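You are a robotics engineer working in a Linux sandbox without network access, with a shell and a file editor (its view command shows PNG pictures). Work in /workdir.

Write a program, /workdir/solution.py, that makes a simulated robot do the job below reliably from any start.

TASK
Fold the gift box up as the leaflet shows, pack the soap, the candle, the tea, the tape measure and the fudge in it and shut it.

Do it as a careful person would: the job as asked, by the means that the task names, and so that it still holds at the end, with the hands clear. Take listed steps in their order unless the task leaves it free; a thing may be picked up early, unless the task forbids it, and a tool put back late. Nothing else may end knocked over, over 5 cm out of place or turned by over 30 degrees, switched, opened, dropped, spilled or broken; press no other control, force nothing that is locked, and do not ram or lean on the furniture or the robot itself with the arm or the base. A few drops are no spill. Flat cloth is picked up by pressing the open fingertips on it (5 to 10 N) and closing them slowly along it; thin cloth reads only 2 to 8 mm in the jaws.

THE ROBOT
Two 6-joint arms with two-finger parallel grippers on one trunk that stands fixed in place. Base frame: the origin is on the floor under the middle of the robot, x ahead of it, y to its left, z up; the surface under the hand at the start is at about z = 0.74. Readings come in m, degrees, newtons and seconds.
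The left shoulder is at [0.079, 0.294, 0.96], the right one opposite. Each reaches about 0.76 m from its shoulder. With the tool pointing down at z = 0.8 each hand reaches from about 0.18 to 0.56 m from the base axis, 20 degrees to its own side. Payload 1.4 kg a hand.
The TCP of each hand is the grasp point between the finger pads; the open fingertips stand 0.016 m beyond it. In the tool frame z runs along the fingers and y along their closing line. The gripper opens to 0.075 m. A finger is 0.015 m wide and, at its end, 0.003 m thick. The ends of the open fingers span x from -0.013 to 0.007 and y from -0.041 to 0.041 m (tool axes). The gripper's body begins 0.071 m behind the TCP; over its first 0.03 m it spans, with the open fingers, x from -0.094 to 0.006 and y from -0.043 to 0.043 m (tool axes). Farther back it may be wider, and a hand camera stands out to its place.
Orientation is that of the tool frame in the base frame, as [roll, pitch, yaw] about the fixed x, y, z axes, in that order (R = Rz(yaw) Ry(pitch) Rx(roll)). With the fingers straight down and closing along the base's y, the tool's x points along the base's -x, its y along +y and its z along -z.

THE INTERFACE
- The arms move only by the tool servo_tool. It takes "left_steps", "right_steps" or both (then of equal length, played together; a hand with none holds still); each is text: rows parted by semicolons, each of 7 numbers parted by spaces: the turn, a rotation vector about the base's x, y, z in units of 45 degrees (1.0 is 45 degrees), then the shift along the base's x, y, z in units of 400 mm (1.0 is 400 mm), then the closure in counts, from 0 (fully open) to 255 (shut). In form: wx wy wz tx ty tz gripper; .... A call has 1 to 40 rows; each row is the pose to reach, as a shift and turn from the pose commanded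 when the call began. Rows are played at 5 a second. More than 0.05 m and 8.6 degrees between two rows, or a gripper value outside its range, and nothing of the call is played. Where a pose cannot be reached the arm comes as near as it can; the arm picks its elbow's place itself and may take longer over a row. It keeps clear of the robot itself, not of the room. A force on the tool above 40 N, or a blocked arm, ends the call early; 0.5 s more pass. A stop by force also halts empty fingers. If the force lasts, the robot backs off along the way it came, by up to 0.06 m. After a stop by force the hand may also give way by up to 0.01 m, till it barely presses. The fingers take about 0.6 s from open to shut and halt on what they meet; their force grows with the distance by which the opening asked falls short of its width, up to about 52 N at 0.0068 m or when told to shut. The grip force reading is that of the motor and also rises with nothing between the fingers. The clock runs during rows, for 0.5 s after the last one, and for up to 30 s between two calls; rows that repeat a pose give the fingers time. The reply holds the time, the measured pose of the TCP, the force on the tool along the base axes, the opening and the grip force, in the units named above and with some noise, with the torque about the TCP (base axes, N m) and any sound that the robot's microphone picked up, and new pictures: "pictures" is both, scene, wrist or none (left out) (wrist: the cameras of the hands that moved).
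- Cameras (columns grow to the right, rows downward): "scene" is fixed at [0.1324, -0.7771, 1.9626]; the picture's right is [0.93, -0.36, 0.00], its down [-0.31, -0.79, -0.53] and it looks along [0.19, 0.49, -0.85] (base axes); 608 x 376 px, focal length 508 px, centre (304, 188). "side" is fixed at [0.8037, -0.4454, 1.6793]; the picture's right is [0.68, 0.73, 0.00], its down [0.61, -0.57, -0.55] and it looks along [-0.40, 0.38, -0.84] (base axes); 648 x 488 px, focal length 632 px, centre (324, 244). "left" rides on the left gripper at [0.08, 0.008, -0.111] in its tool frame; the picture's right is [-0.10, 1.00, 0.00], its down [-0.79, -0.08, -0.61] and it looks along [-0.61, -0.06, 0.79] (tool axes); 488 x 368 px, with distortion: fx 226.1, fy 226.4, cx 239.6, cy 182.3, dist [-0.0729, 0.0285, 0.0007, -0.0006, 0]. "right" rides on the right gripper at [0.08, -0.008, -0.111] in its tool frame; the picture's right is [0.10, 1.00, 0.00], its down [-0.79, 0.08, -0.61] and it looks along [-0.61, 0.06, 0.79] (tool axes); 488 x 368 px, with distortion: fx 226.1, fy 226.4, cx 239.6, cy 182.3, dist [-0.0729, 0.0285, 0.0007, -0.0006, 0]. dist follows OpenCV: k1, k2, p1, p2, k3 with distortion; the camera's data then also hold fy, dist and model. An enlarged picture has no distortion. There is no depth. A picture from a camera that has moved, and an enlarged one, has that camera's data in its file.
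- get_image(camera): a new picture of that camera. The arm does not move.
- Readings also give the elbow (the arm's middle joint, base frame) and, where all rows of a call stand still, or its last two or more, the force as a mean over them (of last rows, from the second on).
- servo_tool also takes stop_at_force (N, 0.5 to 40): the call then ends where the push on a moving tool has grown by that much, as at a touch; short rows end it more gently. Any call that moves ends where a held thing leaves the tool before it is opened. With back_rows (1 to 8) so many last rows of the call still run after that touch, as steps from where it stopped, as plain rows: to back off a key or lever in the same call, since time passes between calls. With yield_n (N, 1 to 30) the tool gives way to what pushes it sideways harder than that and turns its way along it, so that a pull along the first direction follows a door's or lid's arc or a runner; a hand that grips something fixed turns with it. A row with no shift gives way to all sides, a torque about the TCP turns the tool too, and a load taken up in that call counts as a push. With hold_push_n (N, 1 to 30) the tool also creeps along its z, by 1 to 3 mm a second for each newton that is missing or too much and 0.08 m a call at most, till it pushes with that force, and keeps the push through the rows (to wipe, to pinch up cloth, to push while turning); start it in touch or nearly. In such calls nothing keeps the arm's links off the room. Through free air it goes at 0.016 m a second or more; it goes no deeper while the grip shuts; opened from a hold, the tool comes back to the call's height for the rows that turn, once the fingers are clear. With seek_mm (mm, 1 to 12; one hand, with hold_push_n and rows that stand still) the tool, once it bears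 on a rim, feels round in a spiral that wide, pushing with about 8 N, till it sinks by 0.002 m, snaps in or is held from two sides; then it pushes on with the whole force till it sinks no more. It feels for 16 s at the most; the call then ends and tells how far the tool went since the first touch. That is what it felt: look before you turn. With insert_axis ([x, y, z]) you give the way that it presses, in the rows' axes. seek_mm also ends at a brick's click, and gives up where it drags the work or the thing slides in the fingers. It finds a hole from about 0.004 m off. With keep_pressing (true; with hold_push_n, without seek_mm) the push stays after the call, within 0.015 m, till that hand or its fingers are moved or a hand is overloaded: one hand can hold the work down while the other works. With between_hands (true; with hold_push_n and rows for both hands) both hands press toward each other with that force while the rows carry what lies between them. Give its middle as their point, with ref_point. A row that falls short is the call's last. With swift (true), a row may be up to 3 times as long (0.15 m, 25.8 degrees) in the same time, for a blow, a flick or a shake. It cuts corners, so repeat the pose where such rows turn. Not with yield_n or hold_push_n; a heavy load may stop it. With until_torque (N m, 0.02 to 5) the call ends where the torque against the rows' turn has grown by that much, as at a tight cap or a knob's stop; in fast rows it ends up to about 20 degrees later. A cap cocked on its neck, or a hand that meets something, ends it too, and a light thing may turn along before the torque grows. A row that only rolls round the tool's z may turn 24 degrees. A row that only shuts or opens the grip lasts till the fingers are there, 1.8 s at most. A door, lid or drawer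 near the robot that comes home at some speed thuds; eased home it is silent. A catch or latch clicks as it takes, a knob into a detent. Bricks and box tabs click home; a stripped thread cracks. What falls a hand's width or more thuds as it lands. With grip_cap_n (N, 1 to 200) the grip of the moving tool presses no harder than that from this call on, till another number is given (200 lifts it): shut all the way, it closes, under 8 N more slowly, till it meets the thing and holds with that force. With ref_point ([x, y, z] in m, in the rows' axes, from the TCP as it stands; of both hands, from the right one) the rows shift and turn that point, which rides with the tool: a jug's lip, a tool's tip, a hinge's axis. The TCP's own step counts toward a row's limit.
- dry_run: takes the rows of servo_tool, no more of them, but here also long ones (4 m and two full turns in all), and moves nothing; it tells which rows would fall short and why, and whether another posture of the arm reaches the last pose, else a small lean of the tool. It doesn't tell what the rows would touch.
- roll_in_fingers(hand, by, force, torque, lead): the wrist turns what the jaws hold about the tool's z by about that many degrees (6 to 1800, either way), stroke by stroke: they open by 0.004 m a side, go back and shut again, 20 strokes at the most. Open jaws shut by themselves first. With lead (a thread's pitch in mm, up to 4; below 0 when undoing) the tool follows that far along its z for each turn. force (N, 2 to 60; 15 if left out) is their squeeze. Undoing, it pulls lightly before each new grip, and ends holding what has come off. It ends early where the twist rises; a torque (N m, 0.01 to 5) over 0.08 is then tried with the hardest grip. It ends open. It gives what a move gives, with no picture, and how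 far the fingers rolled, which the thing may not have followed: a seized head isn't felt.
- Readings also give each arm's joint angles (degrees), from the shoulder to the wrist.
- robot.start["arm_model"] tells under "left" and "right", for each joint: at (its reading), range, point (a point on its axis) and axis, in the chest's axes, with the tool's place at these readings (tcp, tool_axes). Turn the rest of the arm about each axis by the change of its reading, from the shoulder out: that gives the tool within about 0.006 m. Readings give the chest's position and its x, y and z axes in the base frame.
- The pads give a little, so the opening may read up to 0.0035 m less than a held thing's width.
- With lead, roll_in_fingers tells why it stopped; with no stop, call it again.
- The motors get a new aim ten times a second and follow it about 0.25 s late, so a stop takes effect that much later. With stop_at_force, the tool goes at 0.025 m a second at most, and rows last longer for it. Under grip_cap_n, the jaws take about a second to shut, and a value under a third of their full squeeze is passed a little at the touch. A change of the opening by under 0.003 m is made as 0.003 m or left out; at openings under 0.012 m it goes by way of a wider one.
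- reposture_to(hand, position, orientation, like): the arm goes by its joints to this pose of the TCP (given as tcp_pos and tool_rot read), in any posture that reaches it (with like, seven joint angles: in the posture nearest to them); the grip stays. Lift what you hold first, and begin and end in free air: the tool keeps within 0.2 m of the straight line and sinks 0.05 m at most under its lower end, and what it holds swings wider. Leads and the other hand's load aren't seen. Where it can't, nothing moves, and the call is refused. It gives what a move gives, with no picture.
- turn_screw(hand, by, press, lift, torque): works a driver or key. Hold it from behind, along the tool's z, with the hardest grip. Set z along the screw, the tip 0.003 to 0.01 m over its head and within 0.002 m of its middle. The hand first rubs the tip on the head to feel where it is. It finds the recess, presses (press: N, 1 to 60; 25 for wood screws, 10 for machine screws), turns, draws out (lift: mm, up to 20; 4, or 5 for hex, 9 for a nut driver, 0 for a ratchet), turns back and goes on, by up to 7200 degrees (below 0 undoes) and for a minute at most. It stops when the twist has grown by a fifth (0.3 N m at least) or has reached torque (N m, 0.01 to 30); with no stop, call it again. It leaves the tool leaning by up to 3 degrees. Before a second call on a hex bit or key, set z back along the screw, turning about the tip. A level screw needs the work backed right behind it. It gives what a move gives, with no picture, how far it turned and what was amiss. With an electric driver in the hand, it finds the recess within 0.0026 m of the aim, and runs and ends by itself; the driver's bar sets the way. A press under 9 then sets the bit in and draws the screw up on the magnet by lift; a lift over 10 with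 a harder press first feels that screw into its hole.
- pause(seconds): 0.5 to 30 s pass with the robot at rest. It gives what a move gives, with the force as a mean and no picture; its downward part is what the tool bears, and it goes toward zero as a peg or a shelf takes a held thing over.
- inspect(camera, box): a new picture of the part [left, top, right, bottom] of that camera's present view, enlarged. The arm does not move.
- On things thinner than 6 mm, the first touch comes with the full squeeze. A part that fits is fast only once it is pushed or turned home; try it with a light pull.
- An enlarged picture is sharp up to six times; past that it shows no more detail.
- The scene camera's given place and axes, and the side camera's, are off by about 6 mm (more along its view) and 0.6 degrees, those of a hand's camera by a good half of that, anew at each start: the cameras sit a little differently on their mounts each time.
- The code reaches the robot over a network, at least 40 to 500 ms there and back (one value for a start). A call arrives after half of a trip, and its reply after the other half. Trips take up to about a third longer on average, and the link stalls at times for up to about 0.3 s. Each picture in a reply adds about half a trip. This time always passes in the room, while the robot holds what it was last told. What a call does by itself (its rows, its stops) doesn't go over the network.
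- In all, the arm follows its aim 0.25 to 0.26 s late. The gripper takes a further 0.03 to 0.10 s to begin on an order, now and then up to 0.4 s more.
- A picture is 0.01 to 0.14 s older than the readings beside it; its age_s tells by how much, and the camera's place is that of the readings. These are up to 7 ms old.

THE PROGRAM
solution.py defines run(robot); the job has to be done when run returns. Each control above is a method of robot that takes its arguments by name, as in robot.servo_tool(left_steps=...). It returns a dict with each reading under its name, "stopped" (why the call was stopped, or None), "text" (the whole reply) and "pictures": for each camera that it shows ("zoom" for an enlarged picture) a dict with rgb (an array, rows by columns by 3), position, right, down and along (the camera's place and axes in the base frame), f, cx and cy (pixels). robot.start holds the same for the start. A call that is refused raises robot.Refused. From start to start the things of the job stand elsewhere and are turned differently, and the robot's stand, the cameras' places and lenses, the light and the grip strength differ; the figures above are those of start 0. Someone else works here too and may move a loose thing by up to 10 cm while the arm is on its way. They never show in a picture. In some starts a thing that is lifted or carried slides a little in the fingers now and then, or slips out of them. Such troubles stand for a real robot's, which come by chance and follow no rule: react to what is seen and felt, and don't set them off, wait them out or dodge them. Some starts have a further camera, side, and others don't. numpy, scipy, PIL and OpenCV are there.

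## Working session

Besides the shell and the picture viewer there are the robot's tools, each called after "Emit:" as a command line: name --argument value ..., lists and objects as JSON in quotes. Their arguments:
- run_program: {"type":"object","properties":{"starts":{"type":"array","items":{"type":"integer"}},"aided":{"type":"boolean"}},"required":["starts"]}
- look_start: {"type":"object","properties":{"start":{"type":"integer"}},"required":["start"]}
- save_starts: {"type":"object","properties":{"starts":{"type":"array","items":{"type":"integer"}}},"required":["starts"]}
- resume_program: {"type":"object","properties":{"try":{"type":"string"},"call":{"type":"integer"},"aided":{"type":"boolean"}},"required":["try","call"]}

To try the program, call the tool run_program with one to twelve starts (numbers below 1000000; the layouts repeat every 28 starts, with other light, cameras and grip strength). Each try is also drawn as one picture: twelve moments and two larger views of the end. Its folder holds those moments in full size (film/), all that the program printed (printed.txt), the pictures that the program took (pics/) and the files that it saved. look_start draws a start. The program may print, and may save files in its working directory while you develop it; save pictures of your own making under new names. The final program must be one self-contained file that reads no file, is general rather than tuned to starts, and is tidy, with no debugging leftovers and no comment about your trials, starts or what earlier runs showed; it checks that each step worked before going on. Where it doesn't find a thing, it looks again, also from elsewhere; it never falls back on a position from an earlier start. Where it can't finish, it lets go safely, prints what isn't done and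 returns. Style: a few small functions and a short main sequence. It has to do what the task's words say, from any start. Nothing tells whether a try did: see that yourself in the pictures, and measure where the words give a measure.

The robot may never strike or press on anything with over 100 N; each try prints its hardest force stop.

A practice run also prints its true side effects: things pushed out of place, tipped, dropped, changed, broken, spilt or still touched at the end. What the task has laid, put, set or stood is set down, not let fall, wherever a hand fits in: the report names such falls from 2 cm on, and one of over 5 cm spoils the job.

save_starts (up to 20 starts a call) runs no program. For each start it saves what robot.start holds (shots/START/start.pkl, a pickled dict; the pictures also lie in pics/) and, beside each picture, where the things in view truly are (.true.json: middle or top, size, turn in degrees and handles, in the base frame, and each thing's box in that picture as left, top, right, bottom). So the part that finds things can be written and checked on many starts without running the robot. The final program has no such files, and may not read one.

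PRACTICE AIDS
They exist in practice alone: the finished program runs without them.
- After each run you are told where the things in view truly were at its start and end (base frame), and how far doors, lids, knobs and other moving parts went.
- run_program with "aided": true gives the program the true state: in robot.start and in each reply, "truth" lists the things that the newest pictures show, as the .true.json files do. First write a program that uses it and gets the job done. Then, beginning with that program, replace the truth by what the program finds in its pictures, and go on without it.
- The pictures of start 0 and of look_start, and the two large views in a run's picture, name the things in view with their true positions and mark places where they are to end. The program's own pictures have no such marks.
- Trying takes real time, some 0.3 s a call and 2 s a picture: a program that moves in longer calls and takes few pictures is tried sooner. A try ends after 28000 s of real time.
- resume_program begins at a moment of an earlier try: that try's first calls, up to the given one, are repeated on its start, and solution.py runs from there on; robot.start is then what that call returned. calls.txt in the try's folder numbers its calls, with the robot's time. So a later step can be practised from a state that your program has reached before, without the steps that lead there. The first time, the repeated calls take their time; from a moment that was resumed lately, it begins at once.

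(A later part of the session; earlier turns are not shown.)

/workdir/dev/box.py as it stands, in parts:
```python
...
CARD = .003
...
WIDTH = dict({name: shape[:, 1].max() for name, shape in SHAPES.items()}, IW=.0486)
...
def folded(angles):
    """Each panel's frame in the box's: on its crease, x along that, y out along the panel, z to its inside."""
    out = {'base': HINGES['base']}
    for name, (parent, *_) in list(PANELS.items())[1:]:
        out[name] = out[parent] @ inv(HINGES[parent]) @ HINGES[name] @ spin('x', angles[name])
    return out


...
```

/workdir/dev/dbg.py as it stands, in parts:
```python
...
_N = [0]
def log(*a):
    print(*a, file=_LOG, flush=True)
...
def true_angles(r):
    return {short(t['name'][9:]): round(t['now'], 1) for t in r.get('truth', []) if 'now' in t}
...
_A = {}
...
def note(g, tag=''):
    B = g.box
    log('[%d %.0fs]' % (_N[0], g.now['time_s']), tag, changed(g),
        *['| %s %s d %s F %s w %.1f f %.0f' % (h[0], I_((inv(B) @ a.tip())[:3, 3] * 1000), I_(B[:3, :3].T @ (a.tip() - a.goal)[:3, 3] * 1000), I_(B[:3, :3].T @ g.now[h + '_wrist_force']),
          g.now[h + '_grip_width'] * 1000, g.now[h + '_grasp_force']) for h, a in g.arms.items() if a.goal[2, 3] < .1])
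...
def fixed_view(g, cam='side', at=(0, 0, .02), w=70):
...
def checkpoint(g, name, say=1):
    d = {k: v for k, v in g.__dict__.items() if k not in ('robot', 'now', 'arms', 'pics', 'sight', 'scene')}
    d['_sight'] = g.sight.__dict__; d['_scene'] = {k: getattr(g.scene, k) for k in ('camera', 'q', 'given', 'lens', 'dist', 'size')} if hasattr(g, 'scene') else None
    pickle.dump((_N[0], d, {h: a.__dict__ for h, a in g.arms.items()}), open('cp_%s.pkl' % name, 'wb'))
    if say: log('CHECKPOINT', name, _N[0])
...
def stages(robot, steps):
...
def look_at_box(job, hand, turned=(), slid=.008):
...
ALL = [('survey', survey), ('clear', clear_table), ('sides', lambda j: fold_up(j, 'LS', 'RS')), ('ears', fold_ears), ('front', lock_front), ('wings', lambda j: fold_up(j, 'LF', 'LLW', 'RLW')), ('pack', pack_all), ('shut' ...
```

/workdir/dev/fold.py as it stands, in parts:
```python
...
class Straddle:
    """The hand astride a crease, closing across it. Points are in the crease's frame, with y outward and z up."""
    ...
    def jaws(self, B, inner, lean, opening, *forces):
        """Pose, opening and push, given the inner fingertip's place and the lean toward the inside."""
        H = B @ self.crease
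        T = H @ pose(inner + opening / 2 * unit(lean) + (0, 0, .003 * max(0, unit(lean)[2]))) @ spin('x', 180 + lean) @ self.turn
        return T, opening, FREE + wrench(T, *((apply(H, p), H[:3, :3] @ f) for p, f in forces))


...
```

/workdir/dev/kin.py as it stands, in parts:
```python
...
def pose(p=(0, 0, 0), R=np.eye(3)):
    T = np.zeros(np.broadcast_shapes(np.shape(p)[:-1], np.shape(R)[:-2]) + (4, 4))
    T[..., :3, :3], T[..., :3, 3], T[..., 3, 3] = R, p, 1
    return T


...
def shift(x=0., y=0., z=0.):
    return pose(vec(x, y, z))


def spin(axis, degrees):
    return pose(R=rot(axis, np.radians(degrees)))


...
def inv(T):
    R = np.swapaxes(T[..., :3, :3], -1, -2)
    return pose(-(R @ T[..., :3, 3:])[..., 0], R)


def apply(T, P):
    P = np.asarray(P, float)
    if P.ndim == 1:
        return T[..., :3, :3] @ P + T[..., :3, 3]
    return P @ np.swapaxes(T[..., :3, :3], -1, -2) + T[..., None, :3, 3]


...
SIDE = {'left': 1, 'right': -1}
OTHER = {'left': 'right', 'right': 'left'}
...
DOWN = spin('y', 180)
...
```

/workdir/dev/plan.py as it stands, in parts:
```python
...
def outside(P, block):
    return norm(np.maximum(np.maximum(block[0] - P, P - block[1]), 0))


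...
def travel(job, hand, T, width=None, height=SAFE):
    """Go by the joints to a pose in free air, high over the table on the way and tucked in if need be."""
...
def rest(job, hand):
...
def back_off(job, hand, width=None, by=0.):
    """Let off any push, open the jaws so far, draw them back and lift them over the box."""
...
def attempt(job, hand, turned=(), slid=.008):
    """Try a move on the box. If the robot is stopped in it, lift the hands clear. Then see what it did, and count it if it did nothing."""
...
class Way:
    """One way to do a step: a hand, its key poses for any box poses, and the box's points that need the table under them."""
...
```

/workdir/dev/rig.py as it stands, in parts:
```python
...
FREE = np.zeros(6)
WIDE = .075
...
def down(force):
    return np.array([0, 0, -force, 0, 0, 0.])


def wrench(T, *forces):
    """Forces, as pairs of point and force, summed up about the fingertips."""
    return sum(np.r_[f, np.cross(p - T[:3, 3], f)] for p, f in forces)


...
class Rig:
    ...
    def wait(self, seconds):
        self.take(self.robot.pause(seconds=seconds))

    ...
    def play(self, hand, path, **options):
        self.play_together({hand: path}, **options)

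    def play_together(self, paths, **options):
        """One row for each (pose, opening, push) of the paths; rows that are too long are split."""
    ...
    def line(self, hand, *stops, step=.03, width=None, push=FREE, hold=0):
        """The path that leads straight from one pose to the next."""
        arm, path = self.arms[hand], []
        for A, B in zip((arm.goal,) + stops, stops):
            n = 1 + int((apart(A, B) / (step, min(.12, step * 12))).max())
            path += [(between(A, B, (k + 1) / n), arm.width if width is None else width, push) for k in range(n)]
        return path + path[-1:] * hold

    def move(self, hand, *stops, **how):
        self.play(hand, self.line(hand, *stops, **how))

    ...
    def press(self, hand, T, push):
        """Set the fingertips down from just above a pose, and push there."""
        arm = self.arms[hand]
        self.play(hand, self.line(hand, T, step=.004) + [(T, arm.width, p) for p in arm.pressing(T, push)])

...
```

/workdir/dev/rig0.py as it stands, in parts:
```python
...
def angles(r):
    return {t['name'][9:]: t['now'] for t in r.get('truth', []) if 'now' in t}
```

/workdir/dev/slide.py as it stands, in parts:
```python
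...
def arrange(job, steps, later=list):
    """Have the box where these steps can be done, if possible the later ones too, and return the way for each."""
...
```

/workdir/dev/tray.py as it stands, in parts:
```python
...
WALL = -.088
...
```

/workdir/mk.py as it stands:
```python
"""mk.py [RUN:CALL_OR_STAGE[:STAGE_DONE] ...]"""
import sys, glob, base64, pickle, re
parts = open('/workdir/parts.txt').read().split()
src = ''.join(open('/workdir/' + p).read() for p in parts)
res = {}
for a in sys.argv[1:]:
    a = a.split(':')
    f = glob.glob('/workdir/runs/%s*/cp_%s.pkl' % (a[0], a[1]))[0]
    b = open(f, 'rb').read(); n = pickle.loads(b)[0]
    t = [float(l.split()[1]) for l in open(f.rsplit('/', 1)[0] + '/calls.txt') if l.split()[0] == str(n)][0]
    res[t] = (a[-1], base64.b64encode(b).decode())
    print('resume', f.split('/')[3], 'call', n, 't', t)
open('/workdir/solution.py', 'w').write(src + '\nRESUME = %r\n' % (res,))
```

View /workdir/runs/085_start2/sheet.png

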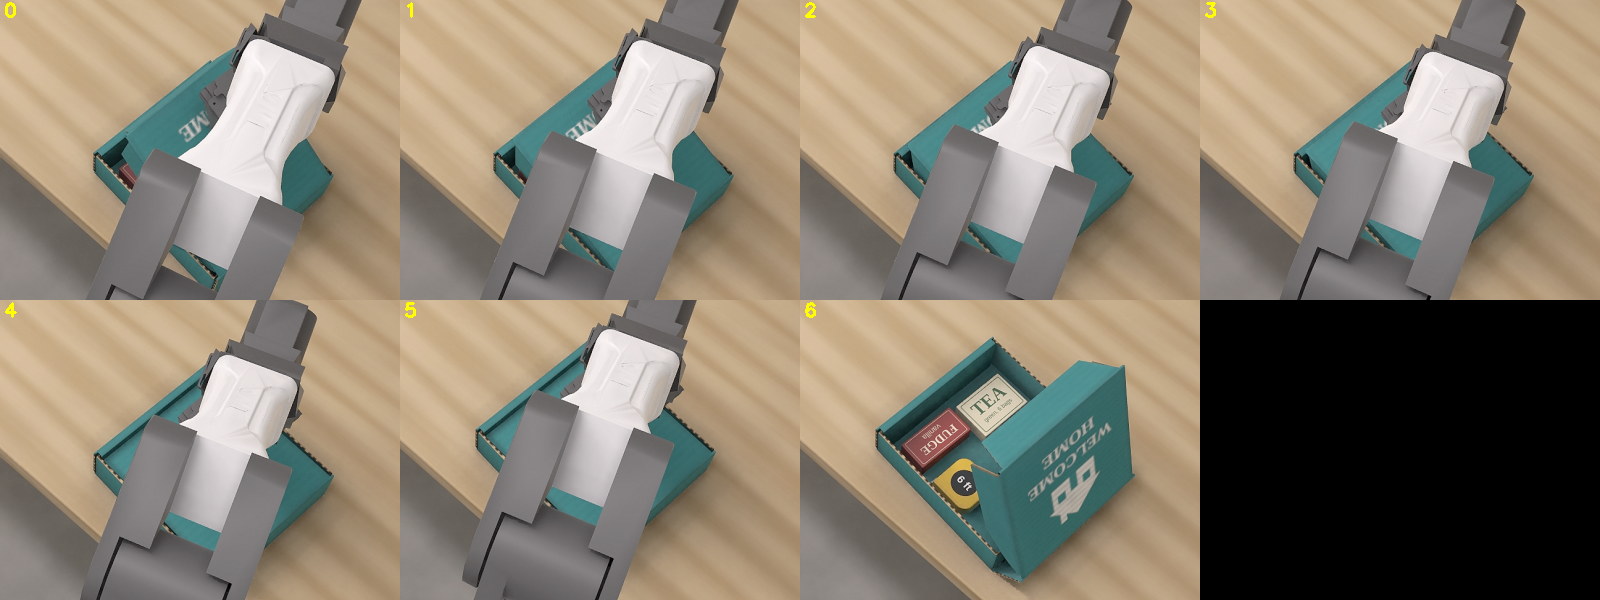

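View /workdir/start0/pics/000_side.png

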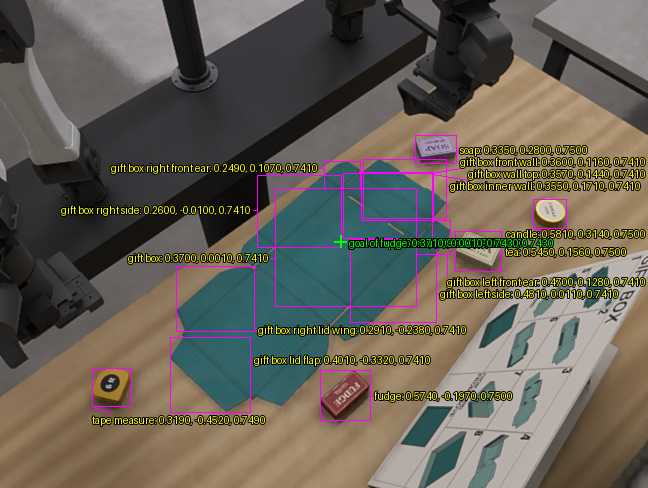

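```bash
cd /workdir; cp dev/lid.py tmp/lid_old.py; cat dev/look.py dev/slide.py; sed -n 1,60p dev/kin.py
```

```text
# ---------------------------------------------------------------- looking


def picture(job, camera, about=None):
    """A new view from a camera; of the scene camera, enlarged round these points if any are given."""
    if about is None:
        shot = job.robot.get_image(camera=camera)['pictures'][camera]
    else:
        uv = job.scene.project(job.sight.camera(job.scene), about)
        corners = np.clip([uv.min(0) - 12, uv.max(0) + 12], 0, job.scene.size).ravel()
        shot = job.robot.inspect(camera=camera, box=[int(v) for v in corners])['pictures']['zoom']
    if camera not in job.gains:
        job.gains[camera] = white_balance(shot['rgb'])
    view = View(camera, shot, job.gains[camera])
    if camera in SIDE:
        view.q = ik(camera, view.given @ inv(job.sight.mounts[camera])) + job.arms[camera].bent() - job.arms[camera].q
    keep_view(job, view, shot)
    return view


def swing_arms(job, swings):
    """Swing both arms, tucked up high, to these angles of their first joints."""
    job.play_together({hand: [(T, WIDE, FREE) for T in arm.place(np.linspace(arm.solve(arm.goal), np.r_[swings[hand], np.radians([0, -8, -6, 0, 0])], 7))]
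                       for hand, arm in job.arms.items()})


def calibrate(job, view):
    """Learn from a view of the flat blank how the arm and the camera are off. If the blank has been moved, it is sought anew."""
    sight = job.sight
    before = sight.x.copy(), sight.P.copy()
    for lost in (False, True):
        if lost:
            sight.x[BOX] = search_box(sight, [view], (.15, .15, 40))[0]
            sight.loosen(BOX, (.02, .02, 3))
        fits, belied = sight.absorb(view).sum(1)
        log('  cal', view.camera, fits, belied, sight.x[BOX], 'wob', np.round(sight.x[WOBBLE] * 1000, 1))
        if belied <= .15 * fits:
            break
        sight.x, sight.P = before[0].copy(), before[1].copy()
    job.box = planar(*sight.x[BOX])
    for hand, arm in job.arms.items():
        arm.correct(stand_pose(sight.x), sight.x[OFFSET[hand]].copy())


def viewpoints(job, hand, view, count=6):
    """Hand poses, as unlike each other as can be, from which the camera sees much of the blank's edge."""
    arm, n = job.arms[hand], 3000
    p = apply(job.box, BALANCE) + RANDOM.uniform((-.3, -.35, .085), (.1, .35, .17), (n, 3))
    T = upright(hand, p) @ spin('x', RANDOM.uniform(-30, 30, n)) @ spin('y', RANDOM.uniform(-25, 25, n)) @ spin('z', RANDOM.uniform(-100, 100, n))
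    T = T[ease(job, hand, T, WIDE) > 9]
    uv = view.project(T @ inv(TIP) @ job.sight.mounts[hand], apply(job.box, rim(job.angles))[panel_at(rim(job.angles) * 1.04) < 0])
    shown = ((uv > 10) & (uv < (478, 165))).all(-1).sum(-1)
    T = T[shown >= .55 * shown.max()]
    q, chosen = arm.solve(T), [0]
    for _ in range(count):
        chosen.append(norm((q[:, None] - q[chosen]) * (1.5, 2, 2, 1.5, 1.5, 1)).min(1).argmax())
    chosen, here = chosen[1:], arm.q
    while chosen:
        k = chosen.pop(abs(q[chosen] - here).max(1).argmin())
        here = q[k]
        yield T[k]


def look_round(job):
    """Views of the whole table: from both hands, high up, and from the scene camera with the arms out of its way."""
    views = []
    for degrees in (5, -32, 45):
        swing_arms(job, {hand: np.radians(side * degrees) for hand, side in SIDE.items()})
        views += [picture(job, hand) for hand in SIDE]
    swing_arms(job, job.aside)
    job.scene = picture(job, 'scene')
    return [job.scene] + views


def search_table(job, views, name):
    T, fit = search_thing(job, views, name, job.edge + np.arange(-.02, .65, .004), np.arange(*job.ends, .004))
    log('  found', name, I_(T[:2, 3] * 1000), '%.0f fit %.2f' % (heading(T), fit))
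    if fit < .4:
        raise Trouble('the %s is nowhere to be seen' % name)
    return T


def survey(job):
    """Find the blank, the table, the leaflet and the things, and calibrate both arms on the blank."""
    sight, views = job.sight, look_round(job)
    sight.x[BOX] = find_blank(sight, views[:5])
    for view in views[:5]:
        calibrate(job, view)
    for hand in SIDE:
        job.edge, job.ends = find_table(sight, views[1:])
        job.leaflet, _ = find_leaflet(sight, views[1:5], job.edge)
        own = [view for view in views if view.camera == hand]
        for T in viewpoints(job, hand, own[0]):
            with contextlib.suppress(Trouble):
                travel(job, hand, T)
            own.append(picture(job, hand))
            calibrate(job, own[-1])
        sight.absorb_tips(own)
        rest(job, hand)
    calibrate(job, picture(job, 'scene', apply(job.box, rim(job.angles))))
    sight.x[WOBBLE] = 0
    job.things = {name: search_table(job, views, name) for name in THINGS}
    job.square = 180 if abs(heading(job.box)) > 90 else 0
    job.front = 'left' if job.square else 'right'


def look_at_box(job, hand, turned=(), slid=.008):
    """See where the box is and how it is folded, after a move that was to turn these panels and may have slid it so far.
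    If it does not look as it should, the arms go out of the way and it is sought farther round."""
    sight, found = job.sight, []
    for far in (slid, .07):
        about = apply(job.box, rim(job.angles)) + np.multiply([[(-1, -1, 0)], [(-1, 1, 0)], [(1, -1, 0)], [(1, 1, 0)]], far)
        views = [picture(job, 'scene', about.reshape(-1, 3)), picture(job, hand)]
        sight.expect(job.box, job.angles, min(far, .02))
        if far > .01:
            sight.x[BOX] = search_box(sight, views[:1], (2 * far, 2 * far, 10 + 400 * far))[0]
        fits, belied = sight.follow(views, turned)
        found.append((fits - 3 * belied, sight.x[BOX].tolist(), sight.x[ANGLES].tolist()))
        job.seen = belied < .2 * fits and fits > 60
        if job.seen:
            break
        log('  unsure', fits, belied)
        for own in SIDE:
            rest(job, own)
    sight.x[WOBBLE] = 0
    _, place, angles = max(found)
    job.box = planar(*place)
    job.angles.update(zip(NAMES, angles), WT=angles[NAMES.index('IW')])


def look_for(job, name, hand):
    """See where a thing is now. True if the hand could stay where it is, False if the thing had to be sought from all round."""
    before, near = job.things[name], np.arange(-.14, .14, .004)
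    views = [picture(job, hand)]
    if job.arms[hand].goal[2, 2] > -.9:
        views.append(picture(job, 'scene', apply(before, THINGS[name].outline(.11))))
    T, fit = search_thing(job, views, name, before[0, 3] + near, before[1, 3] + near)
    log('  sees %.2f' % fit)
    if fit < .55:
        for own in SIDE:
            rest(job, own)
        T = search_table(job, look_round(job), name)
    job.things[name] = planar(*T[:2, 3], heading(before) + wrap(heading(T) - heading(before), THINGS[name].alike) * (THINGS[name].alike > 15))
    return fit >= .55


# ---------------------------------------------------------------- sliding the box about

SLACK = .012
PRESS_POINTS = ([('base', x, y) for x in (-.04, 0, .04) for y in (-.045, 0, .045)]
                + [('LID', x, y) for x in (-.04, 0, .04) for y in (.03, .085, .13)]
                + [(name, x, .025) for name in ('FW', 'IW', 'LF') for x in (-.045, .045)])


def press_points(job):
    """Points of the box that lie flat on the table, in its frame."""
    frames = folded(job.angles)
    P = np.array([apply(frames[name], (x, y, CARD / 2)) for name, x, y in PRESS_POINTS if frames[name][2, 2] > .998])
    return P[off_things(job, apply(job.box, P)) > .01]


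def plan_drag(job, path):
    """A point for each hand to press on, and how many poses of the path they can lead the box through."""
    points = press_points(job)
    P = apply(path, points)
    raised = rim(job.angles)
    raised = raised[raised[:, 2] > .012]
    able, q = {}, {}
    for hand, arm in job.arms.items():
        T = upright(hand, P, most=40, steady=True)
        q[hand] = arm.solve(T)
        able[hand] = np.minimum(ease(job, hand, T, 0, 15), ease(job, hand, shift(z=.06) @ T, 0)) - 99 * (P[..., 0] < job.edge + .02)
        if len(raised):
            able[hand] -= 99 * np.array([[clear_of_box(tip, 0, apply(B, raised)) < .008 for tip in tips] for B, tips in zip(path, T)])
    gap = between_arms(job, {'left': q['left'][:, :, None], 'right': q['right'][:, None]})
    score = np.minimum(np.minimum(able['left'][:, :, None], able['right'][:, None]), (gap - .03) / .003)
    span = norm(points[:, None] - points)
    score = np.minimum.accumulate(score - 99 * (span < .15))
    n = (score > 1).sum(0)
    i, j = np.unravel_index(np.argmax(10 * n + .5 * np.where(score > 1, score, 10).min(0).clip(0, 10) + 12 * span.clip(0, .3)
                                      + RANDOM.uniform(0, 3 * job.mishaps, n.shape)), n.shape)
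    return {'left': points[i], 'right': points[j]}, n[i, j]


def drag(job, tracks, force):
    """Press shut fingertips on something flat and lead them along their tracks: they grip it better than the table does."""
    poses = {hand: upright(hand, P, most=40, steady=True) for hand, P in tracks.items()}
    for hand in sorted(poses, key=lambda hand: apart(job.arms[hand].goal, poses[hand][0])[0]):
        travel(job, hand, shift(z=.07) @ poses[hand][0], 0)
        job.move(hand, shift(z=.008) @ poses[hand][0], step=.02)
    paths = {}
    for hand, T in poses.items():
        way = np.gradient(tracks[hand], axis=0)
        pulls = np.c_[.47 * force * way / (norm(way)[:, None] + .0005), 0 * way]
        paths[hand] = ([(T[0], 0, push) for push in [FREE] + job.arms[hand].pressing(T[0], down(force))]
                       + [(P, 0, down(force) + pull) for P, pull in zip(T, pulls)] + [(T[-1], 0, down(force) + pulls[-1])] * 2
                       + [(T[-1], 0, down(force) * part) for part in (1, .6, .3, 0)]
                       + [(shift(z=z) @ T[-1], 0, FREE) for z in (.01, .03, .05, .07)])
    job.play_together(paths)


def wall_grips(job):
    """The ways to hold the box by a wall that stands."""
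    ways, frames = [], folded(job.angles)
    for name in ('RS', 'LS', 'FW'):
        if job.angles[name] > 60 and (name != 'FW' or tilt(job, 'IW') > 170):
            card = rim(job.angles, .01, without=[name, 'WT', 'IW'])
            for along, yaw, slant in itertools.product((-.05, 0, .05), (0, 180), (-15, 0, 15, 30)):
                T = frames[name] @ shift(along, .029, .0035 * (name == 'FW')) @ spin('x', 90) @ spin('z', yaw) @ spin('y', slant)
                if clear_of_box(T, .04, card) > .005:
                    ways += [Way(hand, np.array([T, shift(z=.05) @ T]), .04, abs(slant) * .05) for hand in SIDE]
    return ways


def lead_by_wall(job, way, spot):
    hand = way.hand
    T = way.poses(on_the_way(job.box, spot, 3 + int((apart(job.box, spot) / (.015, .05)).max())))
    rest(job, OTHER[hand])
    travel(job, hand, T[0, 1], way.width, height=.075)
    job.move(hand, T[0, 0], step=.015)
    job.play(hand, [(T[0, 0], 0, FREE)] * 5 + [(P, 0, FREE) for P in T[:, 0]] + [(T[-1, 0], 0, FREE)] * 2, grip_cap_n=200); note(job, 'led')
    job.box = spot
    back_off(job, hand, .03)


def slide_box(job, spot):
    """Slide the box toward the spot as far as one hold goes: by a wall if one stands, else pressed down by both hands."""
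    path = on_the_way(job.box, spot, 10)
    scores = {way: np.minimum.accumulate(way.score(job, path)) for way in wall_grips(job)}
    way = max(scores, key=lambda way: (scores[way] > 1).sum() + .1 * scores[way].clip(0, 9).mean(), default=None)
    if way and (n := (scores[way] > 1).sum()) > 2:
        log('lead %d/11 by' % n, way.hand, I_(way.poses(np.eye(4))[0, :3, 3] * 1000))
        with attempt(job, way.hand, slid=.012):
            lead_by_wall(job, way, path[n - 1])
        return
    points, n = plan_drag(job, path)
    log('drag %d/11 by' % n, *[I_(p[:2] * 1000) for p in points.values()])
    if n < 2:
        raise Trouble('no hold to slide the box by')
    for hand in SIDE:
        rest(job, hand)
    far = max(norm(apply(path[n - 1], p) - apply(path[0], p)) for p in points.values())
    path = on_the_way(job.box, path[n - 1], 3 + int(far / .008), 1 + SLACK / (far + .003))
    tracks = {hand: apply(path, p) for hand, p in points.items()}
    with attempt(job, 'left', slid=.02):
        try:
            drag(job, tracks, (16, 12, 9)[job.mishaps % 3])
        finally:
            job.box = path[np.argmin(sum(norm((P - job.arms[hand].tip()[:3, 3])[:, :2]) for hand, P in tracks.items()))]


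def arrange(job, steps, later=list):
    """Have the box where these steps can be done, if possible the later ones too, and return the way for each."""
    spot = None
    for _ in range(10):
        ways, scores = zip(*(best(job, ways) for ways in steps()))
        if min(scores) > (4 + 3 * min(job.mishaps, 2) if spot is None else 2):
            return ways
        if spot is None:
            spot, score = find_spot(job, steps() + later())
            if score < 4:
                spot, score = max((spot, score + 3), find_spot(job, steps()), key=lambda found: found[1])
            log('spot %s %.0f score %.1f (here %.1f)' % (spot[:2, 3].round(3), heading(spot), score, min(scores)))
            if score < min(scores) + 2 and min(scores) > 0:
                return ways
            if score < 0:
                break
        slide_box(job, spot)
    raise Trouble('found no place for the box that suits the next step')
import contextlib
import copy
import itertools
import re

import cv2
import numpy as np
from scipy.ndimage import generate_binary_structure, map_coordinates, minimum_filter
from scipy.spatial.transform import Rotation

# ---------------------------------------------------------------- poses (all of these take arrays of them)


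def rot(axis, angle):
    c, s = np.cos(angle), np.sin(angle)
    k, i, j = {'x': (0, 1, 2), 'y': (1, 2, 0), 'z': (2, 0, 1)}[axis]
    R = np.zeros(np.shape(angle) + (3, 3))
    R[..., k, k], R[..., i, i], R[..., j, j], R[..., j, i], R[..., i, j] = 1, c, c, s, -s
    return R


def pose(p=(0, 0, 0), R=np.eye(3)):
    T = np.zeros(np.broadcast_shapes(np.shape(p)[:-1], np.shape(R)[:-2]) + (4, 4))
    T[..., :3, :3], T[..., :3, 3], T[..., 3, 3] = R, p, 1
    return T


def vec(*parts):
    return np.stack(np.broadcast_arrays(*parts), -1).astype(float)


def shift(x=0., y=0., z=0.):
    return pose(vec(x, y, z))


def spin(axis, degrees):
    return pose(R=rot(axis, np.radians(degrees)))


def planar(x, y, degrees):
    return shift(x, y) @ spin('z', degrees)


def heading(T):
    return np.degrees(np.arctan2(T[..., 1, 0], T[..., 0, 0]))


def wrap(degrees, period=360):
    return (degrees + period / 2) % period - period / 2


def inv(T):
    R = np.swapaxes(T[..., :3, :3], -1, -2)
    return pose(-(R @ T[..., :3, 3:])[..., 0], R)


def apply(T, P):
    P = np.asarray(P, float)
    if P.ndim == 1:
        return T[..., :3, :3] @ P + T[..., :3, 3]
```

```bash
cd /workdir; cat > dev/lid.py <<'EOF'


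# ---------------------------------------------------------------- shutting the lid

HANDOVER = 150


def swung(job, angle):
    """The panels' frames with the lid swung up so far from the table, 180 being shut."""
    back = np.interp(angle, (0, 40, 95, 130, 150, 180), (0, 27, 62, 80, 85, 88))
    return folded({**job.angles, 'BW': back, 'LID': angle - back})


def swing(job):
    return job.angles['BW'] + job.angles['LID']


def wall_holds(job):
    ways = []
    for yaw, slant in itertools.product((0, 180), (-24, -12, 0, 12, 24)):
        T = shift(0, WALL, .027) @ spin('y', slant) @ spin('z', yaw) @ DOWN
        ways.append(Way(job.front, np.array([T, shift(z=.055) @ T]), .04, abs(slant) * .1, [(0, WALL, 0)], [8]))
    return ways


def flap_hold(job, angle, yaw, slant):
    return swung(job, angle)['LF'] @ shift(y=.017) @ spin('x', 90) @ spin('z', yaw) @ spin('y', slant)


def flap_lifts(job):
    ways = []
    for yaw, slant, top in itertools.product((0, 180), (-30, -15, 0, 15), (63, 54, 45)):
        T = np.array([flap_hold(job, angle, yaw, slant) for angle in (0, top / 2, top)])
        ways.append(Way(OTHER[job.front], np.r_[T, T[:2] @ shift(z=-.05)], .04, abs(slant) * .1 + (63 - top) * .3, grip=(yaw, slant), top=top))
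    return ways


def from_behind(tip, lean, yaw, slant):
    return pose(tip) @ spin('x', -lean) @ spin('y', slant) @ spin('z', yaw) @ DOWN


def behind_lid(job, B, angle, grip):
    """The shut fingers on the lid's outside. They slide toward its crease as it comes over, which keeps the box from tipping."""
    L = swung(job, angle)['LID']
    along, lean = np.interp(angle, (0, 100, HANDOVER), (.148, .148, .08)), np.interp(angle, (30, 90), (42, 30))
    tip = apply(L, (0, along, -CARD / 2 - .003 * np.cos(np.radians(angle / 2))))
    return B @ from_behind(tip, lean, *grip), 0, np.r_[.2 / along * np.clip(angle / HANDOVER, 0, 1) * (B @ L)[:3, 2], 0, 0, 0]


def behind_box(B, grip, gap, force=0., height=.032):
    return B @ from_behind((0, .098 + gap, height), 30, *grip), 0, np.r_[-force * B[:3, 1], 0, 0, 0]


def lid_sweeps(job):
    ways = []
    for grip in itertools.product((0, 90, 180, 270), (-30, -15, 0, 15, 30)):
        T = np.array([behind_lid(job, np.eye(4), angle, grip)[0] for angle in (6, 45, 90, 120, HANDOVER)] + [behind_box(np.eye(4), grip, 0)[0]])
        ways.append(Way(OTHER[job.front], np.r_[T, T[:2] @ shift(z=-.06)], 0, abs(grip[1]) * .05, grip=grip))
    return ways


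def astride_edge(job, B, grip, angle, out, tuck=0., press=1.5, lean=20):
    """The open hand across the lid's front edge: one fingertip on the lid, the other before the flap, so far out from its crease."""
    L = B @ swung(job, angle)['LID'] @ shift(0, WIDTH['LID'] + out - .07, -CARD / 2)
    T = L @ spin('x', lean) @ shift(y=WIDE / 2) @ spin('y', grip[1]) @ spin('z', grip[0])
    return T, WIDE, wrench(T, (apply(L @ spin('x', lean), (0, WIDE, 0)), -tuck * L[:3, 1]), (L[:3, 3], press * L[:3, 2]))


def flap_tucks(job):
    ways = []
    for grip in itertools.product((0, 180), (-30, -15, 0, 15, 30)):
        T = np.array([astride_edge(job, np.eye(4), grip, *key)[0] for key in ((180, .005, 0, 0, -6), (172, -.008), (HANDOVER, .03))])
        ways.append(Way(job.front, np.r_[T, shift(z=.04) @ T[-1:]], WIDE, abs(grip[1]) * .1, forces=[12], grip=grip))
    return ways


def hold_wall(job, way):
    T, above = way.poses(job.box)
    travel(job, way.hand, above, way.width)
    job.move(way.hand, T, step=.012)
    job.grip(way.hand, 0, 5, grip_cap_n=40)
    job.play(way.hand, [(T, 0, down(force)) for force in (2, 4, 6, 6)])
    note(job, 'holds wall')


def lift_lid(job, way):
    T = np.array([job.box @ flap_hold(job, angle, *way.grip) for angle in np.arange(0, way.top + 1, 3)])
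    travel(job, way.hand, T[0] @ shift(z=-.055), .04)
    job.move(way.hand, T[0], step=.012)
    job.grip(way.hand, 0, 5, grip_cap_n=20)
    job.play(way.hand, [(P, 0, FREE) for P in T] + [(T[-1], 0, FREE)] * 3); note(job, 'lifted')
    job.play(way.hand, [(P, 0, FREE) for P in T[:int(.35 * len(T)):-2]])
    back_off(job, way.hand, .05, .055)


def sweep_lid(job, way, holder):
    hand = way.hand
    rows = {angle: behind_lid(job, job.box, angle, way.grip) for angle in range(6, HANDOVER + 1, 3)}
    T = rows[6][0]
    travel(job, hand, job.box @ shift(0, .07, .08) @ inv(job.box) @ T, 0, height=.07)
    job.move(hand, job.box @ shift(0, .06, 0) @ inv(job.box) @ T, T, step=.02)
    job.play(hand, [row for angle, row in rows.items() if angle < 118]); note(job, 'swept')
    arm = job.arms[holder]
    job.play(holder, [(arm.goal, 0, FREE)] * 2 + [(arm.goal, .03, FREE)] * 3, grip_cap_n=200)
    job.move(holder, shift(z=.035) @ arm.goal, job.box @ shift(0, -.1, .06) @ inv(job.box) @ arm.goal, step=.015)
    rest(job, holder)
    job.play(hand, [row for angle, row in rows.items() if angle > 118]); note(job, 'swept')


def tuck_flap(job, way, sweep):
    """One hand takes the lid over, folds the flap in and lowers it behind the front wall, while the other backs the box."""
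    hand, B = way.hand, job.box
    edge = lambda *key: astride_edge(job, B, way.grip, *key)
    flap = np.radians(job.angles['LF'])
    meets = .025 / np.tan(flap) + .002
    clear = .04 * np.cos(flap) + .016
    travel(job, hand, shift(z=.04) @ edge(HANDOVER, clear)[0], WIDE, height=.12)
    job.play(hand, job.line(hand, edge(HANDOVER, clear)[0], step=.01) + [edge(angle, clear) for angle in np.linspace(HANDOVER, 162, 6)])
    fixed_view(job, at=(0, -.05, .08), w=100); note(job, 'taken over')
    job.move(sweep.hand, shift(z=.02) @ job.arms[sweep.hand].goal, behind_box(B, sweep.grip, .02, 0, .085)[0], behind_box(B, sweep.grip, .015)[0], step=.02)
    keys = [(162, clear, 0, 1.5, 20), (162, meets, 0, 1.5, 20), (162, -.008, 8, 1.5, 20), (162, -.008, 10, 1.5, 20), (172, -.008, 10, 2, 20),
            (173, -.004, 0, 4, 20), (173, .005, 0, 5, -6), (181, .005, 0, 8, -6), (181, .005, 0, 12, -6)]
    for k, (a, b) in enumerate(zip(keys, keys[1:])):
        steps = np.linspace(a, b, 7)[1:]
        job.play_together({hand: [edge(*key) for key in steps], sweep.hand: [behind_box(B, sweep.grip, 0, key[2]) for key in steps]})
        fixed_view(job, at=(0, -.05, .06), w=100); note(job, 'key %d' % k)
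    job.play(hand, [edge(180, .005, 0, f, -6) for f in (8, 4, 0)] + job.line(hand, shift(z=.05) @ edge(180, .005, 0, 0, -6)[0], step=.008, hold=2)); note(job, 'up')
    job.move(sweep.hand, behind_box(B, sweep.grip, .02)[0], behind_box(B, sweep.grip, .03, 0, .09)[0], step=.015)
    for own in SIDE:
        rest(job, own)
    fixed_view(job, at=(0, 0, .04), w=100); note(job, 'end')
    job.wait(20)
    fixed_view(job, at=(0, 0, .04), w=100); log(true_angles(job.now))


def shut_lid(job):
    hold, lift, sweep, tuck = arrange(job, lambda: [wall_holds(job), flap_lifts(job), lid_sweeps(job), flap_tucks(job)])
    log('lift', lift.grip, lift.top, 'sweep', sweep.grip, 'tuck', tuck.grip)
    hold_wall(job, hold)
    lift_lid(job, lift)
    look_at_box(job, lift.hand, {'BW': 20, 'LID': 0})
    sweep_lid(job, sweep, hold.hand)
    checkpoint(job, str(_N[0]), 0); log('SWEPT', _N[0])
    tuck_flap(job, tuck, sweep)
EOF
cat > tmp/e.py <<'EOF'


def unbend(job):
    def ways():
        out = []
        for flip, slant in itertools.product((1, -1), (-24, -12, 0, 12, 24)):
            s = Straddle(job, 'LF', 0, flip, slant)
            T = s.jaws(np.eye(4), np.array([0, -.03, CARD / 2]), 25, .04, (np.zeros(3), (0, 0, 0)))[0]
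            out.append(Way(OTHER[job.front], np.array([T, shift(z=.06) @ T]), .05, abs(slant) * .1, [(0, .28, 0)], [20], s=s))
        return [out]
    for far in (.052, .062, .07, .075):
        if job.angles['LF'] < 72:
            break
        way, = arrange(job, ways)
        inner = np.array([0, -.03, CARD / 2])
        row = lambda w, f=20: way.s.jaws(job.box, inner, 25, w, (inner, (0, 0, -f)))
        T, _, push = row(.012)
        with attempt(job, way.hand, ['LF']):
            travel(job, way.hand, shift(z=.06) @ T, .012, height=.06)
            job.move(way.hand, shift(z=.009) @ T, step=.012)
            job.press(way.hand, T, push)
            job.play(way.hand, [row(w) for w in np.linspace(.012, far, 14)] + [row(far)] * 3); note(job, 'pushed out')
            job.play(way.hand, [row(w) for w in np.linspace(far, .012, 8)]); note(job, 'back')
            back_off(job, way.hand)
        job.angles['LF'] = _A['LF']
        job.mishaps = 0


def run(robot):
    stages(robot, ALL[:-1] + [('flap', unbend)] + ALL[-1:])
EOF
python3 mk.py 084_start2:pack
```

```text
resume 084_start2 call 743 t 1769.4
```

Emit:
resume_program --try "084_start2" --call 743 --aided true

```text
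start 2: the program ran to its end; ended at 1904 s after 66 calls; force stops 0; side effects: none; picture: runs/087_start2/film.png
truly, at the start (base frame, m): gift box middle [0.548, 0.108, 0.741], turned 154.0 degrees; soap middle [0.561, 0.434, 0.75], turned -79.0 degrees; gift box inside top [0.547, 0.107, 0.743], turned 154.0 degrees; candle middle [0.529, 0.333, 0.75], turned -179.0 degrees; tea middle [0.461, 0.45, 0.75], turned 66.0 degrees; tape measure middle [0.502, -0.271, 0.749], turned -123.0 degrees; fudge middle [0.723, -0.326, 0.75], turned 108.0 degrees; gift box lid flap middle [0.402, -0.192, 0.741], turned to 0.0 degrees (shut 90.0, open 0.0); gift box right front ear middle [0.5, 0.262, 0.741], turned to -0.0 degrees (shut 90.0, open 0.0); gift box lid middle [0.448, -0.096, 0.741], turned to 0.0 degrees (shut 90.0, open 0.0)
truly, at the end (base frame, m): gift box middle [0.441, 0.078, 0.741], turned -165.0 degrees; soap middle [0.493, 0.071, 0.753], turned -75.0 degrees; gift box inside top [0.442, 0.076, 0.743], turned -165.0 degrees; candle middle [0.445, 0.03, 0.753], turned -91.0 degrees; tea middle [0.469, 0.127, 0.753], turned 14.0 degrees; tape measure middle [0.396, 0.06, 0.752], turned -75.0 degrees; fudge middle [0.394, 0.119, 0.753], turned -166.0 degrees
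truly, parts that move: gift box lid flap turns from 90 (shut) to 0 (open) degrees: 0 at the start, 0 to 106.4 on the way, 91.2 at the end; gift box right front ear turns from 90 (shut) to 0 (open) degrees: -0 at the start, -0 to -0 on the way, -0 at the end; gift box lid turns from 90 (shut) to 0 (open) degrees: 0 at the start, -1 to 91.7 on the way, 55.1 at the end; gift box left side turns from 90 (shut) to 0 (open) degrees: 89.2 at the start, 89.2 to 89.4 on the way, 89.4 at the end; gift box left back ear turns from 90 (shut) to 0 (open) degrees: 92.6 at the start, 88.6 to 92.6 on the way, 88.6 at the end; gift box wall top turns from 90 (shut) to 0 (open) degrees: 90.3 at the start, 89.1 to 90.3 on the way, 89.1 at the end; gift box inner wall turns from 90 (shut) to 0 (open) degrees: 88.9 at the start, 88.9 to 90.3 on the way, 90.1 at the end; gift box front wall turns from 90 (shut) to 0 (open) degrees: 89.4 at the start, 89.4 to 89.9 on the way, 89.4 at the end
```

```bash
cd /workdir; cat runs/087*/out.txt
```

```text
[747 1782s] pushed out FW=89.4 IW=88.9 LBE=92.6 LF=52.9 LLW=89.8 LS=89.2 RLW=91.0 WT=90.3 | l -49,15,95 d -2,0,5 F -0,-0,-1 w 52.8 f 0 | r -1,306,19 d -1,-1,4 F -1,-1,18 w 51.5 f 0
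[748 1784s] back LF=71.6 | l -49,15,95 d -2,0,5 F -0,0,-1 w 52.8 f 0 | r -1,290,11 d -1,1,4 F 2,-0,21 w 11.4 f 0
[751 1787s 0.5] look moved -2,1,0 fits 232/2 err -2,0,-0.0 LF=71.6(-2.4) LBE=92.6(+4.6) FW=89.4(-3.0)
CHECKPOINT flap 751
lift (0, -30) 63 sweep (180, 30) tuck (0, -15)
[755 1797s] holds wall IW=90.3 RS=89.2 | l 0,-88,26 d 0,-0,-1 F -2,-0,9 w 8.9 f 35 | r -0,287,78 d -3,-1,5 F 0,1,-0 w 12.2 f 0
[759 1811s] lifted LF=74.8 LID=13.2 | l 1,-88,26 d 1,0,-1 F -1,-1,10 w 8.9 f 36
[763 1816s 0.5] look moved 3,0,-1 fits 306/6 err -0,-1,-0.3 FW=89.7(-3.4) LID=-1.0(+2.1) LLW=89.8(-3.8)
[766 1830s] swept LF=76.3 LID=21.0 | l -1,-89,26 d 0,-0,-1 F -2,1,9 w 8.9 f 36
[770 1841s] swept BW=90.5 LID=62.5 RBE=91.4 | r 2,23,91 d 2,-5,-1 F -1,1,3 w 0.0 f 39
SWEPT 770
[775 1848s] taken over LID=75.4 WT=89.1 | l 6,-71,88 d 6,-5,-3 F -1,0,0 w 74.5 f 0 | r 6,24,83 d 6,-3,-9 F -0,1,1 w 0.0 f 38
[779 1853s] key 0 BW=89.4 LID=76.7 | l 1,-55,83 d 1,-6,-2 F 1,-3,0 w 74.5 f 0 | r -3,98,32 d -3,-0,0 F 2,1,1 w 0.0 f 38
[782 1855s] key 1 BW=86.1 LBE=89.3 LF=105.5 LID=80.1 RBE=89.3 | l 4,-39,77 d 4,-7,-3 F 2,-10,2 w 75.0 f 2 | r -2,97,31 d -2,-1,-1 F 2,8,2 w 0.0 f 38
[785 1858s] key 2  | l 4,-40,77 d 4,-7,-3 F 3,-12,4 w 75.0 f 2 | r -2,98,31 d -2,-0,-1 F 2,10,1 w 0.0 f 38
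[788 1860s] key 3 BW=87.0 LID=88.8 RLW=89.4 | l 4,-42,55 d 4,-6,-3 F -1,-7,3 w 75.0 f 2 | r -3,98,31 d -3,-0,-1 F 2,9,0 w 0.0 f 38
[791 1862s] key 4 LF=106.4 | l 1,-40,54 d 1,1,-2 F -2,2,3 w 74.7 f 1 | r -3,97,32 d -3,-1,0 F 1,1,0 w 0.0 f 39
[794 1864s] key 5 BW=90.2 LF=94.9 LID=83.1 | l 1,-39,81 d 1,11,7 F 2,-3,8 w 75.1 f 2 | r -4,98,32 d -4,-0,0 F 1,1,0 w 0.0 f 39
[797 1866s] key 6 LBE=90.0 LF=91.1 LID=91.7 RBE=90.0 | l 1,-52,55 d 1,0,2 F -1,1,7 w 74.5 f 0 | r -5,97,33 d -5,-1,1 F 2,0,1 w 0.0 f 38
[800 1868s] key 7  | l 1,-51,55 d 1,1,1 F -1,1,10 w 74.4 f 0 | r -5,97,32 d -5,-1,0 F 0,0,1 w 0.0 f 38
[801 1872s] up BW=84.7 LBE=89.3 LID=71.3 RBE=89.3 | r -5,98,32 d -5,-0,0 F 0,-1,0 w 0.0 f 38
[806 1883s] end 
{}
CHECKPOINT shut 809
```

```bash
cd /workdir; sed -n '215,330p' runs/084_start2/out.txt | cut -c1-150 | grep -v "pressed\|closed"; ls runs/084_start2/cp_* | tr '\n' ' ' | sed 's#runs/084_start2/##g'
```

```text
[468 1149s] rolling FW=90.0 IW=109.7 RS=88.6 WT=70.4 | l 9,-90,13 d 9,-2,-7 F 3,-4,-1 w 8.6 f 37 | r 2,24,7 d 2,-1,4 F 1,3,23 w 0.0 f 38
[469 1151s] rolling IW=106.0 WT=74.3 | l 10,-89,6 d 10,-2,-11 F -2,-4,11 w 9.3 f 8 | r 2,24,7 d 2,-1,4 F -0,2,22 w 0.0 f 38
[470 1153s] rolling IW=104.8 WT=75.5 | l 9,-89,6 d 9,-2,-7 F 1,-3,14 w 9.3 f 8 | r 2,24,7 d 2,-1,4 F -1,2,22 w 0.0 f 38
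[471 1154s] rolling IW=103.9 WT=76.4 | l 9,-89,6 d 9,-1,-3 F -1,-3,25 w 9.3 f 9 | r 2,24,7 d 2,-1,4 F -0,2,21 w 0.0 f 38
[475 1160s 0.4] look moved -1,0,-0 fits 216/3 err -2,1,0.2 IW=89.5(+3.0)! FW=89.6(+3.0) RBE=91.8(+4.8) LS=88.6(-0.0)
  NOTE 481 heard: click, click
[481 1176s] seated IW=88.8 WT=90.3 | l 5,-90,53 d 5,-3,1 F 0,0,29 w 0.0 f 36
[484 1178s 0.4] look moved 1,0,0 fits 274/1 err -0,1,0.2 IW=89.6(+2.9) RBE=91.8(+4.2)
CHECKPOINT front 484
  skid 6,1
[495 1218s] top LLW=15.6 | r -96,241,18 d -7,-1,1 F -5,1,13 w 39.0 f 0
[499 1223s 0.4] look moved 1,-6,-1 fits 298/5 err -1,-1,-0.0 LLW=15.6(+3.2) RBE=91.7(+3.7)
  skid 5,2
[509 1251s] top LLW=71.7 | r -77,245,24 d -6,3,2 F -3,2,20 w 45.6 f 6
[513 1256s 0.4] look moved 7,-2,-1 fits 269/4 err -1,-1,0.0 LLW=35.3(+0.3) RBE=91.6(+4.0)
  skid 5,2
[523 1280s] top LLW=122.2 | r -65,243,14 d -4,1,0 F 0,2,25 w 26.6 f 1
[527 1286s 0.4] look moved 0,-0,-0 fits 286/6 err -1,-1,0.0 LLW=62.6(-1.5) RBE=91.6(+3.6)
  skid 7,2
[537 1311s] top LLW=166.4 | r -50,244,12 d -7,2,3 F -2,1,20 w 14.9 f 0
[541 1317s 0.4] look moved 3,-0,-0 fits 263/3 err 0,-1,-0.1 LLW=90.1(-1.1) RBE=91.6(+3.3)
spot [ 0.628 -0.159] 132 score 12.0 (here -99.0)
lead 11/11 by right 88,50,30
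[544 1332s] led IW=88.8 | r -140,87,30 d 3,-1,-1 F 3,2,1 w 2.1 f 50
[547 1334s 0.7] look moved 4,1,0 fits 356/5 err -1,1,-0.1 IW=89.6(+3.2)!
  skid 7,4
  skid -5,0
[560 1369s] top RLW=16.1 | r 102,210,18 d 14,-2,1 F 5,-1,20 w 36.3 f 0
[564 1374s 0.3] look moved 4,-3,0 fits 351/6 err -1,-2,-0.2 RLW=16.1(-1.6)
  skid 6,1
[574 1402s] top RLW=78.7 | r 77,239,25 d 1,-3,4 F 5,-0,22 w 47.9 f 0
[578 1406s 0.4] look moved -1,0,0 fits 348/9 err -3,-1,-0.3 RLW=38.6(-2.2)
  skid 5,3
[588 1431s] top RLW=120.6 | r 63,242,16 d 1,1,1 F 5,0,22 w 28.6 f 0
[592 1436s 0.8] look moved -0,2,0 fits 296/49 err -3,1,-0.1 RLW=62.2(+87.6)! LF=0.3(-7.7)! LLW=89.9(+4.5)
[599 1456s] top RLW=168.2 | r 47,244,12 d 4,2,-1 F 3,-1,18 w 14.4 f 0
[603 1463s 0.4] look moved 1,-2,-0 fits 390/7 err -2,-1,-0.4 RLW=91.1(-1.7)
[610 1486s] top LF=38.6 | r -30,332,19 d -0,11,-0 F 1,5,20 w 39.4 f 7
[614 1491s 0.4] look moved 1,-0,-0 fits 341/7 err -1,-1,-0.5 LF=16.4(-2.1)
  skid 6,-0
[624 1520s] top LF=77.8 | r -2,309,26 d -2,2,3 F -0,3,21 w 49.0 f 0
[628 1524s 0.4] look moved -2,-0,0 fits 380/8 err -3,-2,-0.3 LF=38.1(-4.0)
[635 1542s] top LF=120.7 | r 0,296,16 d 0,2,3 F 0,5,22 w 28.2 f 0
[639 1548s 0.3] look moved 0,0,0 fits 399/7 err -3,-2,-0.2 LF=63.4(-3.7)
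spot [ 0.553 -0.143] 156 score 12.0 (here 2.9)
lead 11/11 by right 88,50,30
[642 1562s] led  | r 119,132,28 d 2,5,-3 F 0,-1,-1 w 2.1 f 50
[645 1564s 0.7] look moved 4,5,-0 fits 353/5 err -2,1,0.5
  skid 5,-3
[655 1593s] top LF=170.1 | r 2,276,10 d 2,1,3 F -1,1,17 w 11.6 f 0
[659 1599s 0.4] look moved -1,-1,-0 fits 381/7 err -2,-1,0.2 LF=91.2(-2.1) RBE=91.5(+4.0)
CHECKPOINT wings 659
  sees 0.97
[661 1602s] tape measure moved -1,1,-0 err -2,-0,-1 z 749
[663 1608s] picked tape measure  | r -35,438,8 d -3,2,-2 F 2,0,1 w 47.7 f 10
[668 1617s] above  | r 45,6,36 d -0,3,-1 F -2,-3,-2 w 47.7 f 10
[669 1618s] down  | r 49,8,12 d 4,5,2 F 1,1,4 w 47.7 f 10
  sees 0.85
[672 1622s] tape measure moved -2,-5,-2 err 0,1,-2 z 752
[674 1622s 0.4] look moved 0,1,0 fits 439/7 err -2,0,0.5
placed tape measure 49,7 178 slot (0.048, 0.003, 0, 0) True
spot [0.439 0.085] -164 score 12.0 (here -99.0)
lead 11/11 by right 88,50,30
[677 1636s] led  | r 227,-69,28 d -3,3,-3 F 1,2,0 w 2.1 f 50
[680 1638s 0.7] look moved 3,5,-1 fits 317/4 err 2,0,0.1
  sees 0.85
[683 1652s] candle moved -3,-2,0 err 5,2,2 z 750
[685 1658s] picked candle  | l -95,-379,7 d 2,2,-1 F 1,-0,4 w 52.4 f 14
[690 1671s] above  | l 6,48,37 d -1,-1,1 F 2,-2,0 w 52.4 f 15
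[691 1673s] down  | l 7,47,10 d -0,-1,-1 F 1,0,1 w 52.4 f 14
  sees 0.93
[694 1677s] candle moved 1,3,0 err 0,-1,1 z 753
[696 1677s 0.4] look moved -0,-0,-0 fits 289/5 err 1,-0,0.0 FW=89.4(-3.1)
placed candle 8,48 -150 slot (0.007, 0.051, 90, 0) True
  sees 0.95
[699 1687s] fudge moved 4,0,-0 err -1,-1,-0 z 750
[701 1694s] picked fudge  | r 114,636,8 d 0,5,-3 F 2,-2,1 w 35.9 f 7
[706 1706s] above  | r 35,-51,38 d 1,0,-0 F -3,-2,-2 w 35.9 f 6
[707 1708s] down  | r 35,-49,14 d 1,2,2 F 1,-0,3 w 35.9 f 6
  sees 0.87
[710 1712s] fudge moved 2,-2,-1 err -1,1,-1 z 753
[712 1712s 0.4] look moved -1,2,-0 fits 368/1 err 0,2,-0.0
placed fudge 35,-53 179 slot (0.036, -0.051, 0, -7) True
  sees 0.99
[715 1722s] tea moved -1,-0,0 err 2,4,1 z 750
[717 1728s] picked tea  | l -94,-471,6 d 1,2,-3 F 1,-0,3 w 47.2 f 11
[722 1736s] above  | l -39,-44,40 d -0,1,4 F -2,1,-1 w 47.2 f 10
[723 1738s] down  | l -40,-44,12 d -1,1,3 F 0,-0,1 w 47.2 f 10
  sees 0.98
[726 1742s] tea moved 0,1,1 err -0,2,1 z 753
[728 1742s 0.4] look moved -1,-2,0 fits 232/0 err -1,0,0.0
placed tea -39,-42 1 slot (-0.04, -0.045, 0, -7) True
cp_120.pkl cp_129.pkl cp_147.pkl cp_161.pkl cp_172.pkl cp_186.pkl cp_197.pkl cp_208.pkl cp_215.pkl cp_231.pkl cp_242.pkl cp_253.pkl cp_264.pkl cp_274.pkl cp_285.pkl cp_299.pkl cp_310.pkl cp_324.pkl cp_335.pkl cp_343.pkl cp_355.pkl cp_363.pkl cp_371.pkl cp_383.pkl cp_392.pkl cp_405.pkl cp_413.pkl cp_420.pkl cp_431.pkl cp_440.pkl cp_450.pkl cp_475.pkl cp_484.pkl cp_499.pkl cp_513.pkl cp_527.pkl cp_541.pkl cp_547.pkl cp_564.pkl cp_578.pkl cp_592.pkl cp_603.pkl cp_614.pkl cp_628.pkl cp_639.pkl cp_645.pkl cp_659.pkl cp_674.pkl cp_680.pkl cp_696.pkl cp_712.pkl cp_728.pkl cp_743.pkl cp_757.pkl cp_clear.pkl cp_ears.pkl cp_front.pkl cp_pack.pkl cp_shut.pkl cp_sides.pkl cp_survey.pkl cp_wings.pkl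 
```

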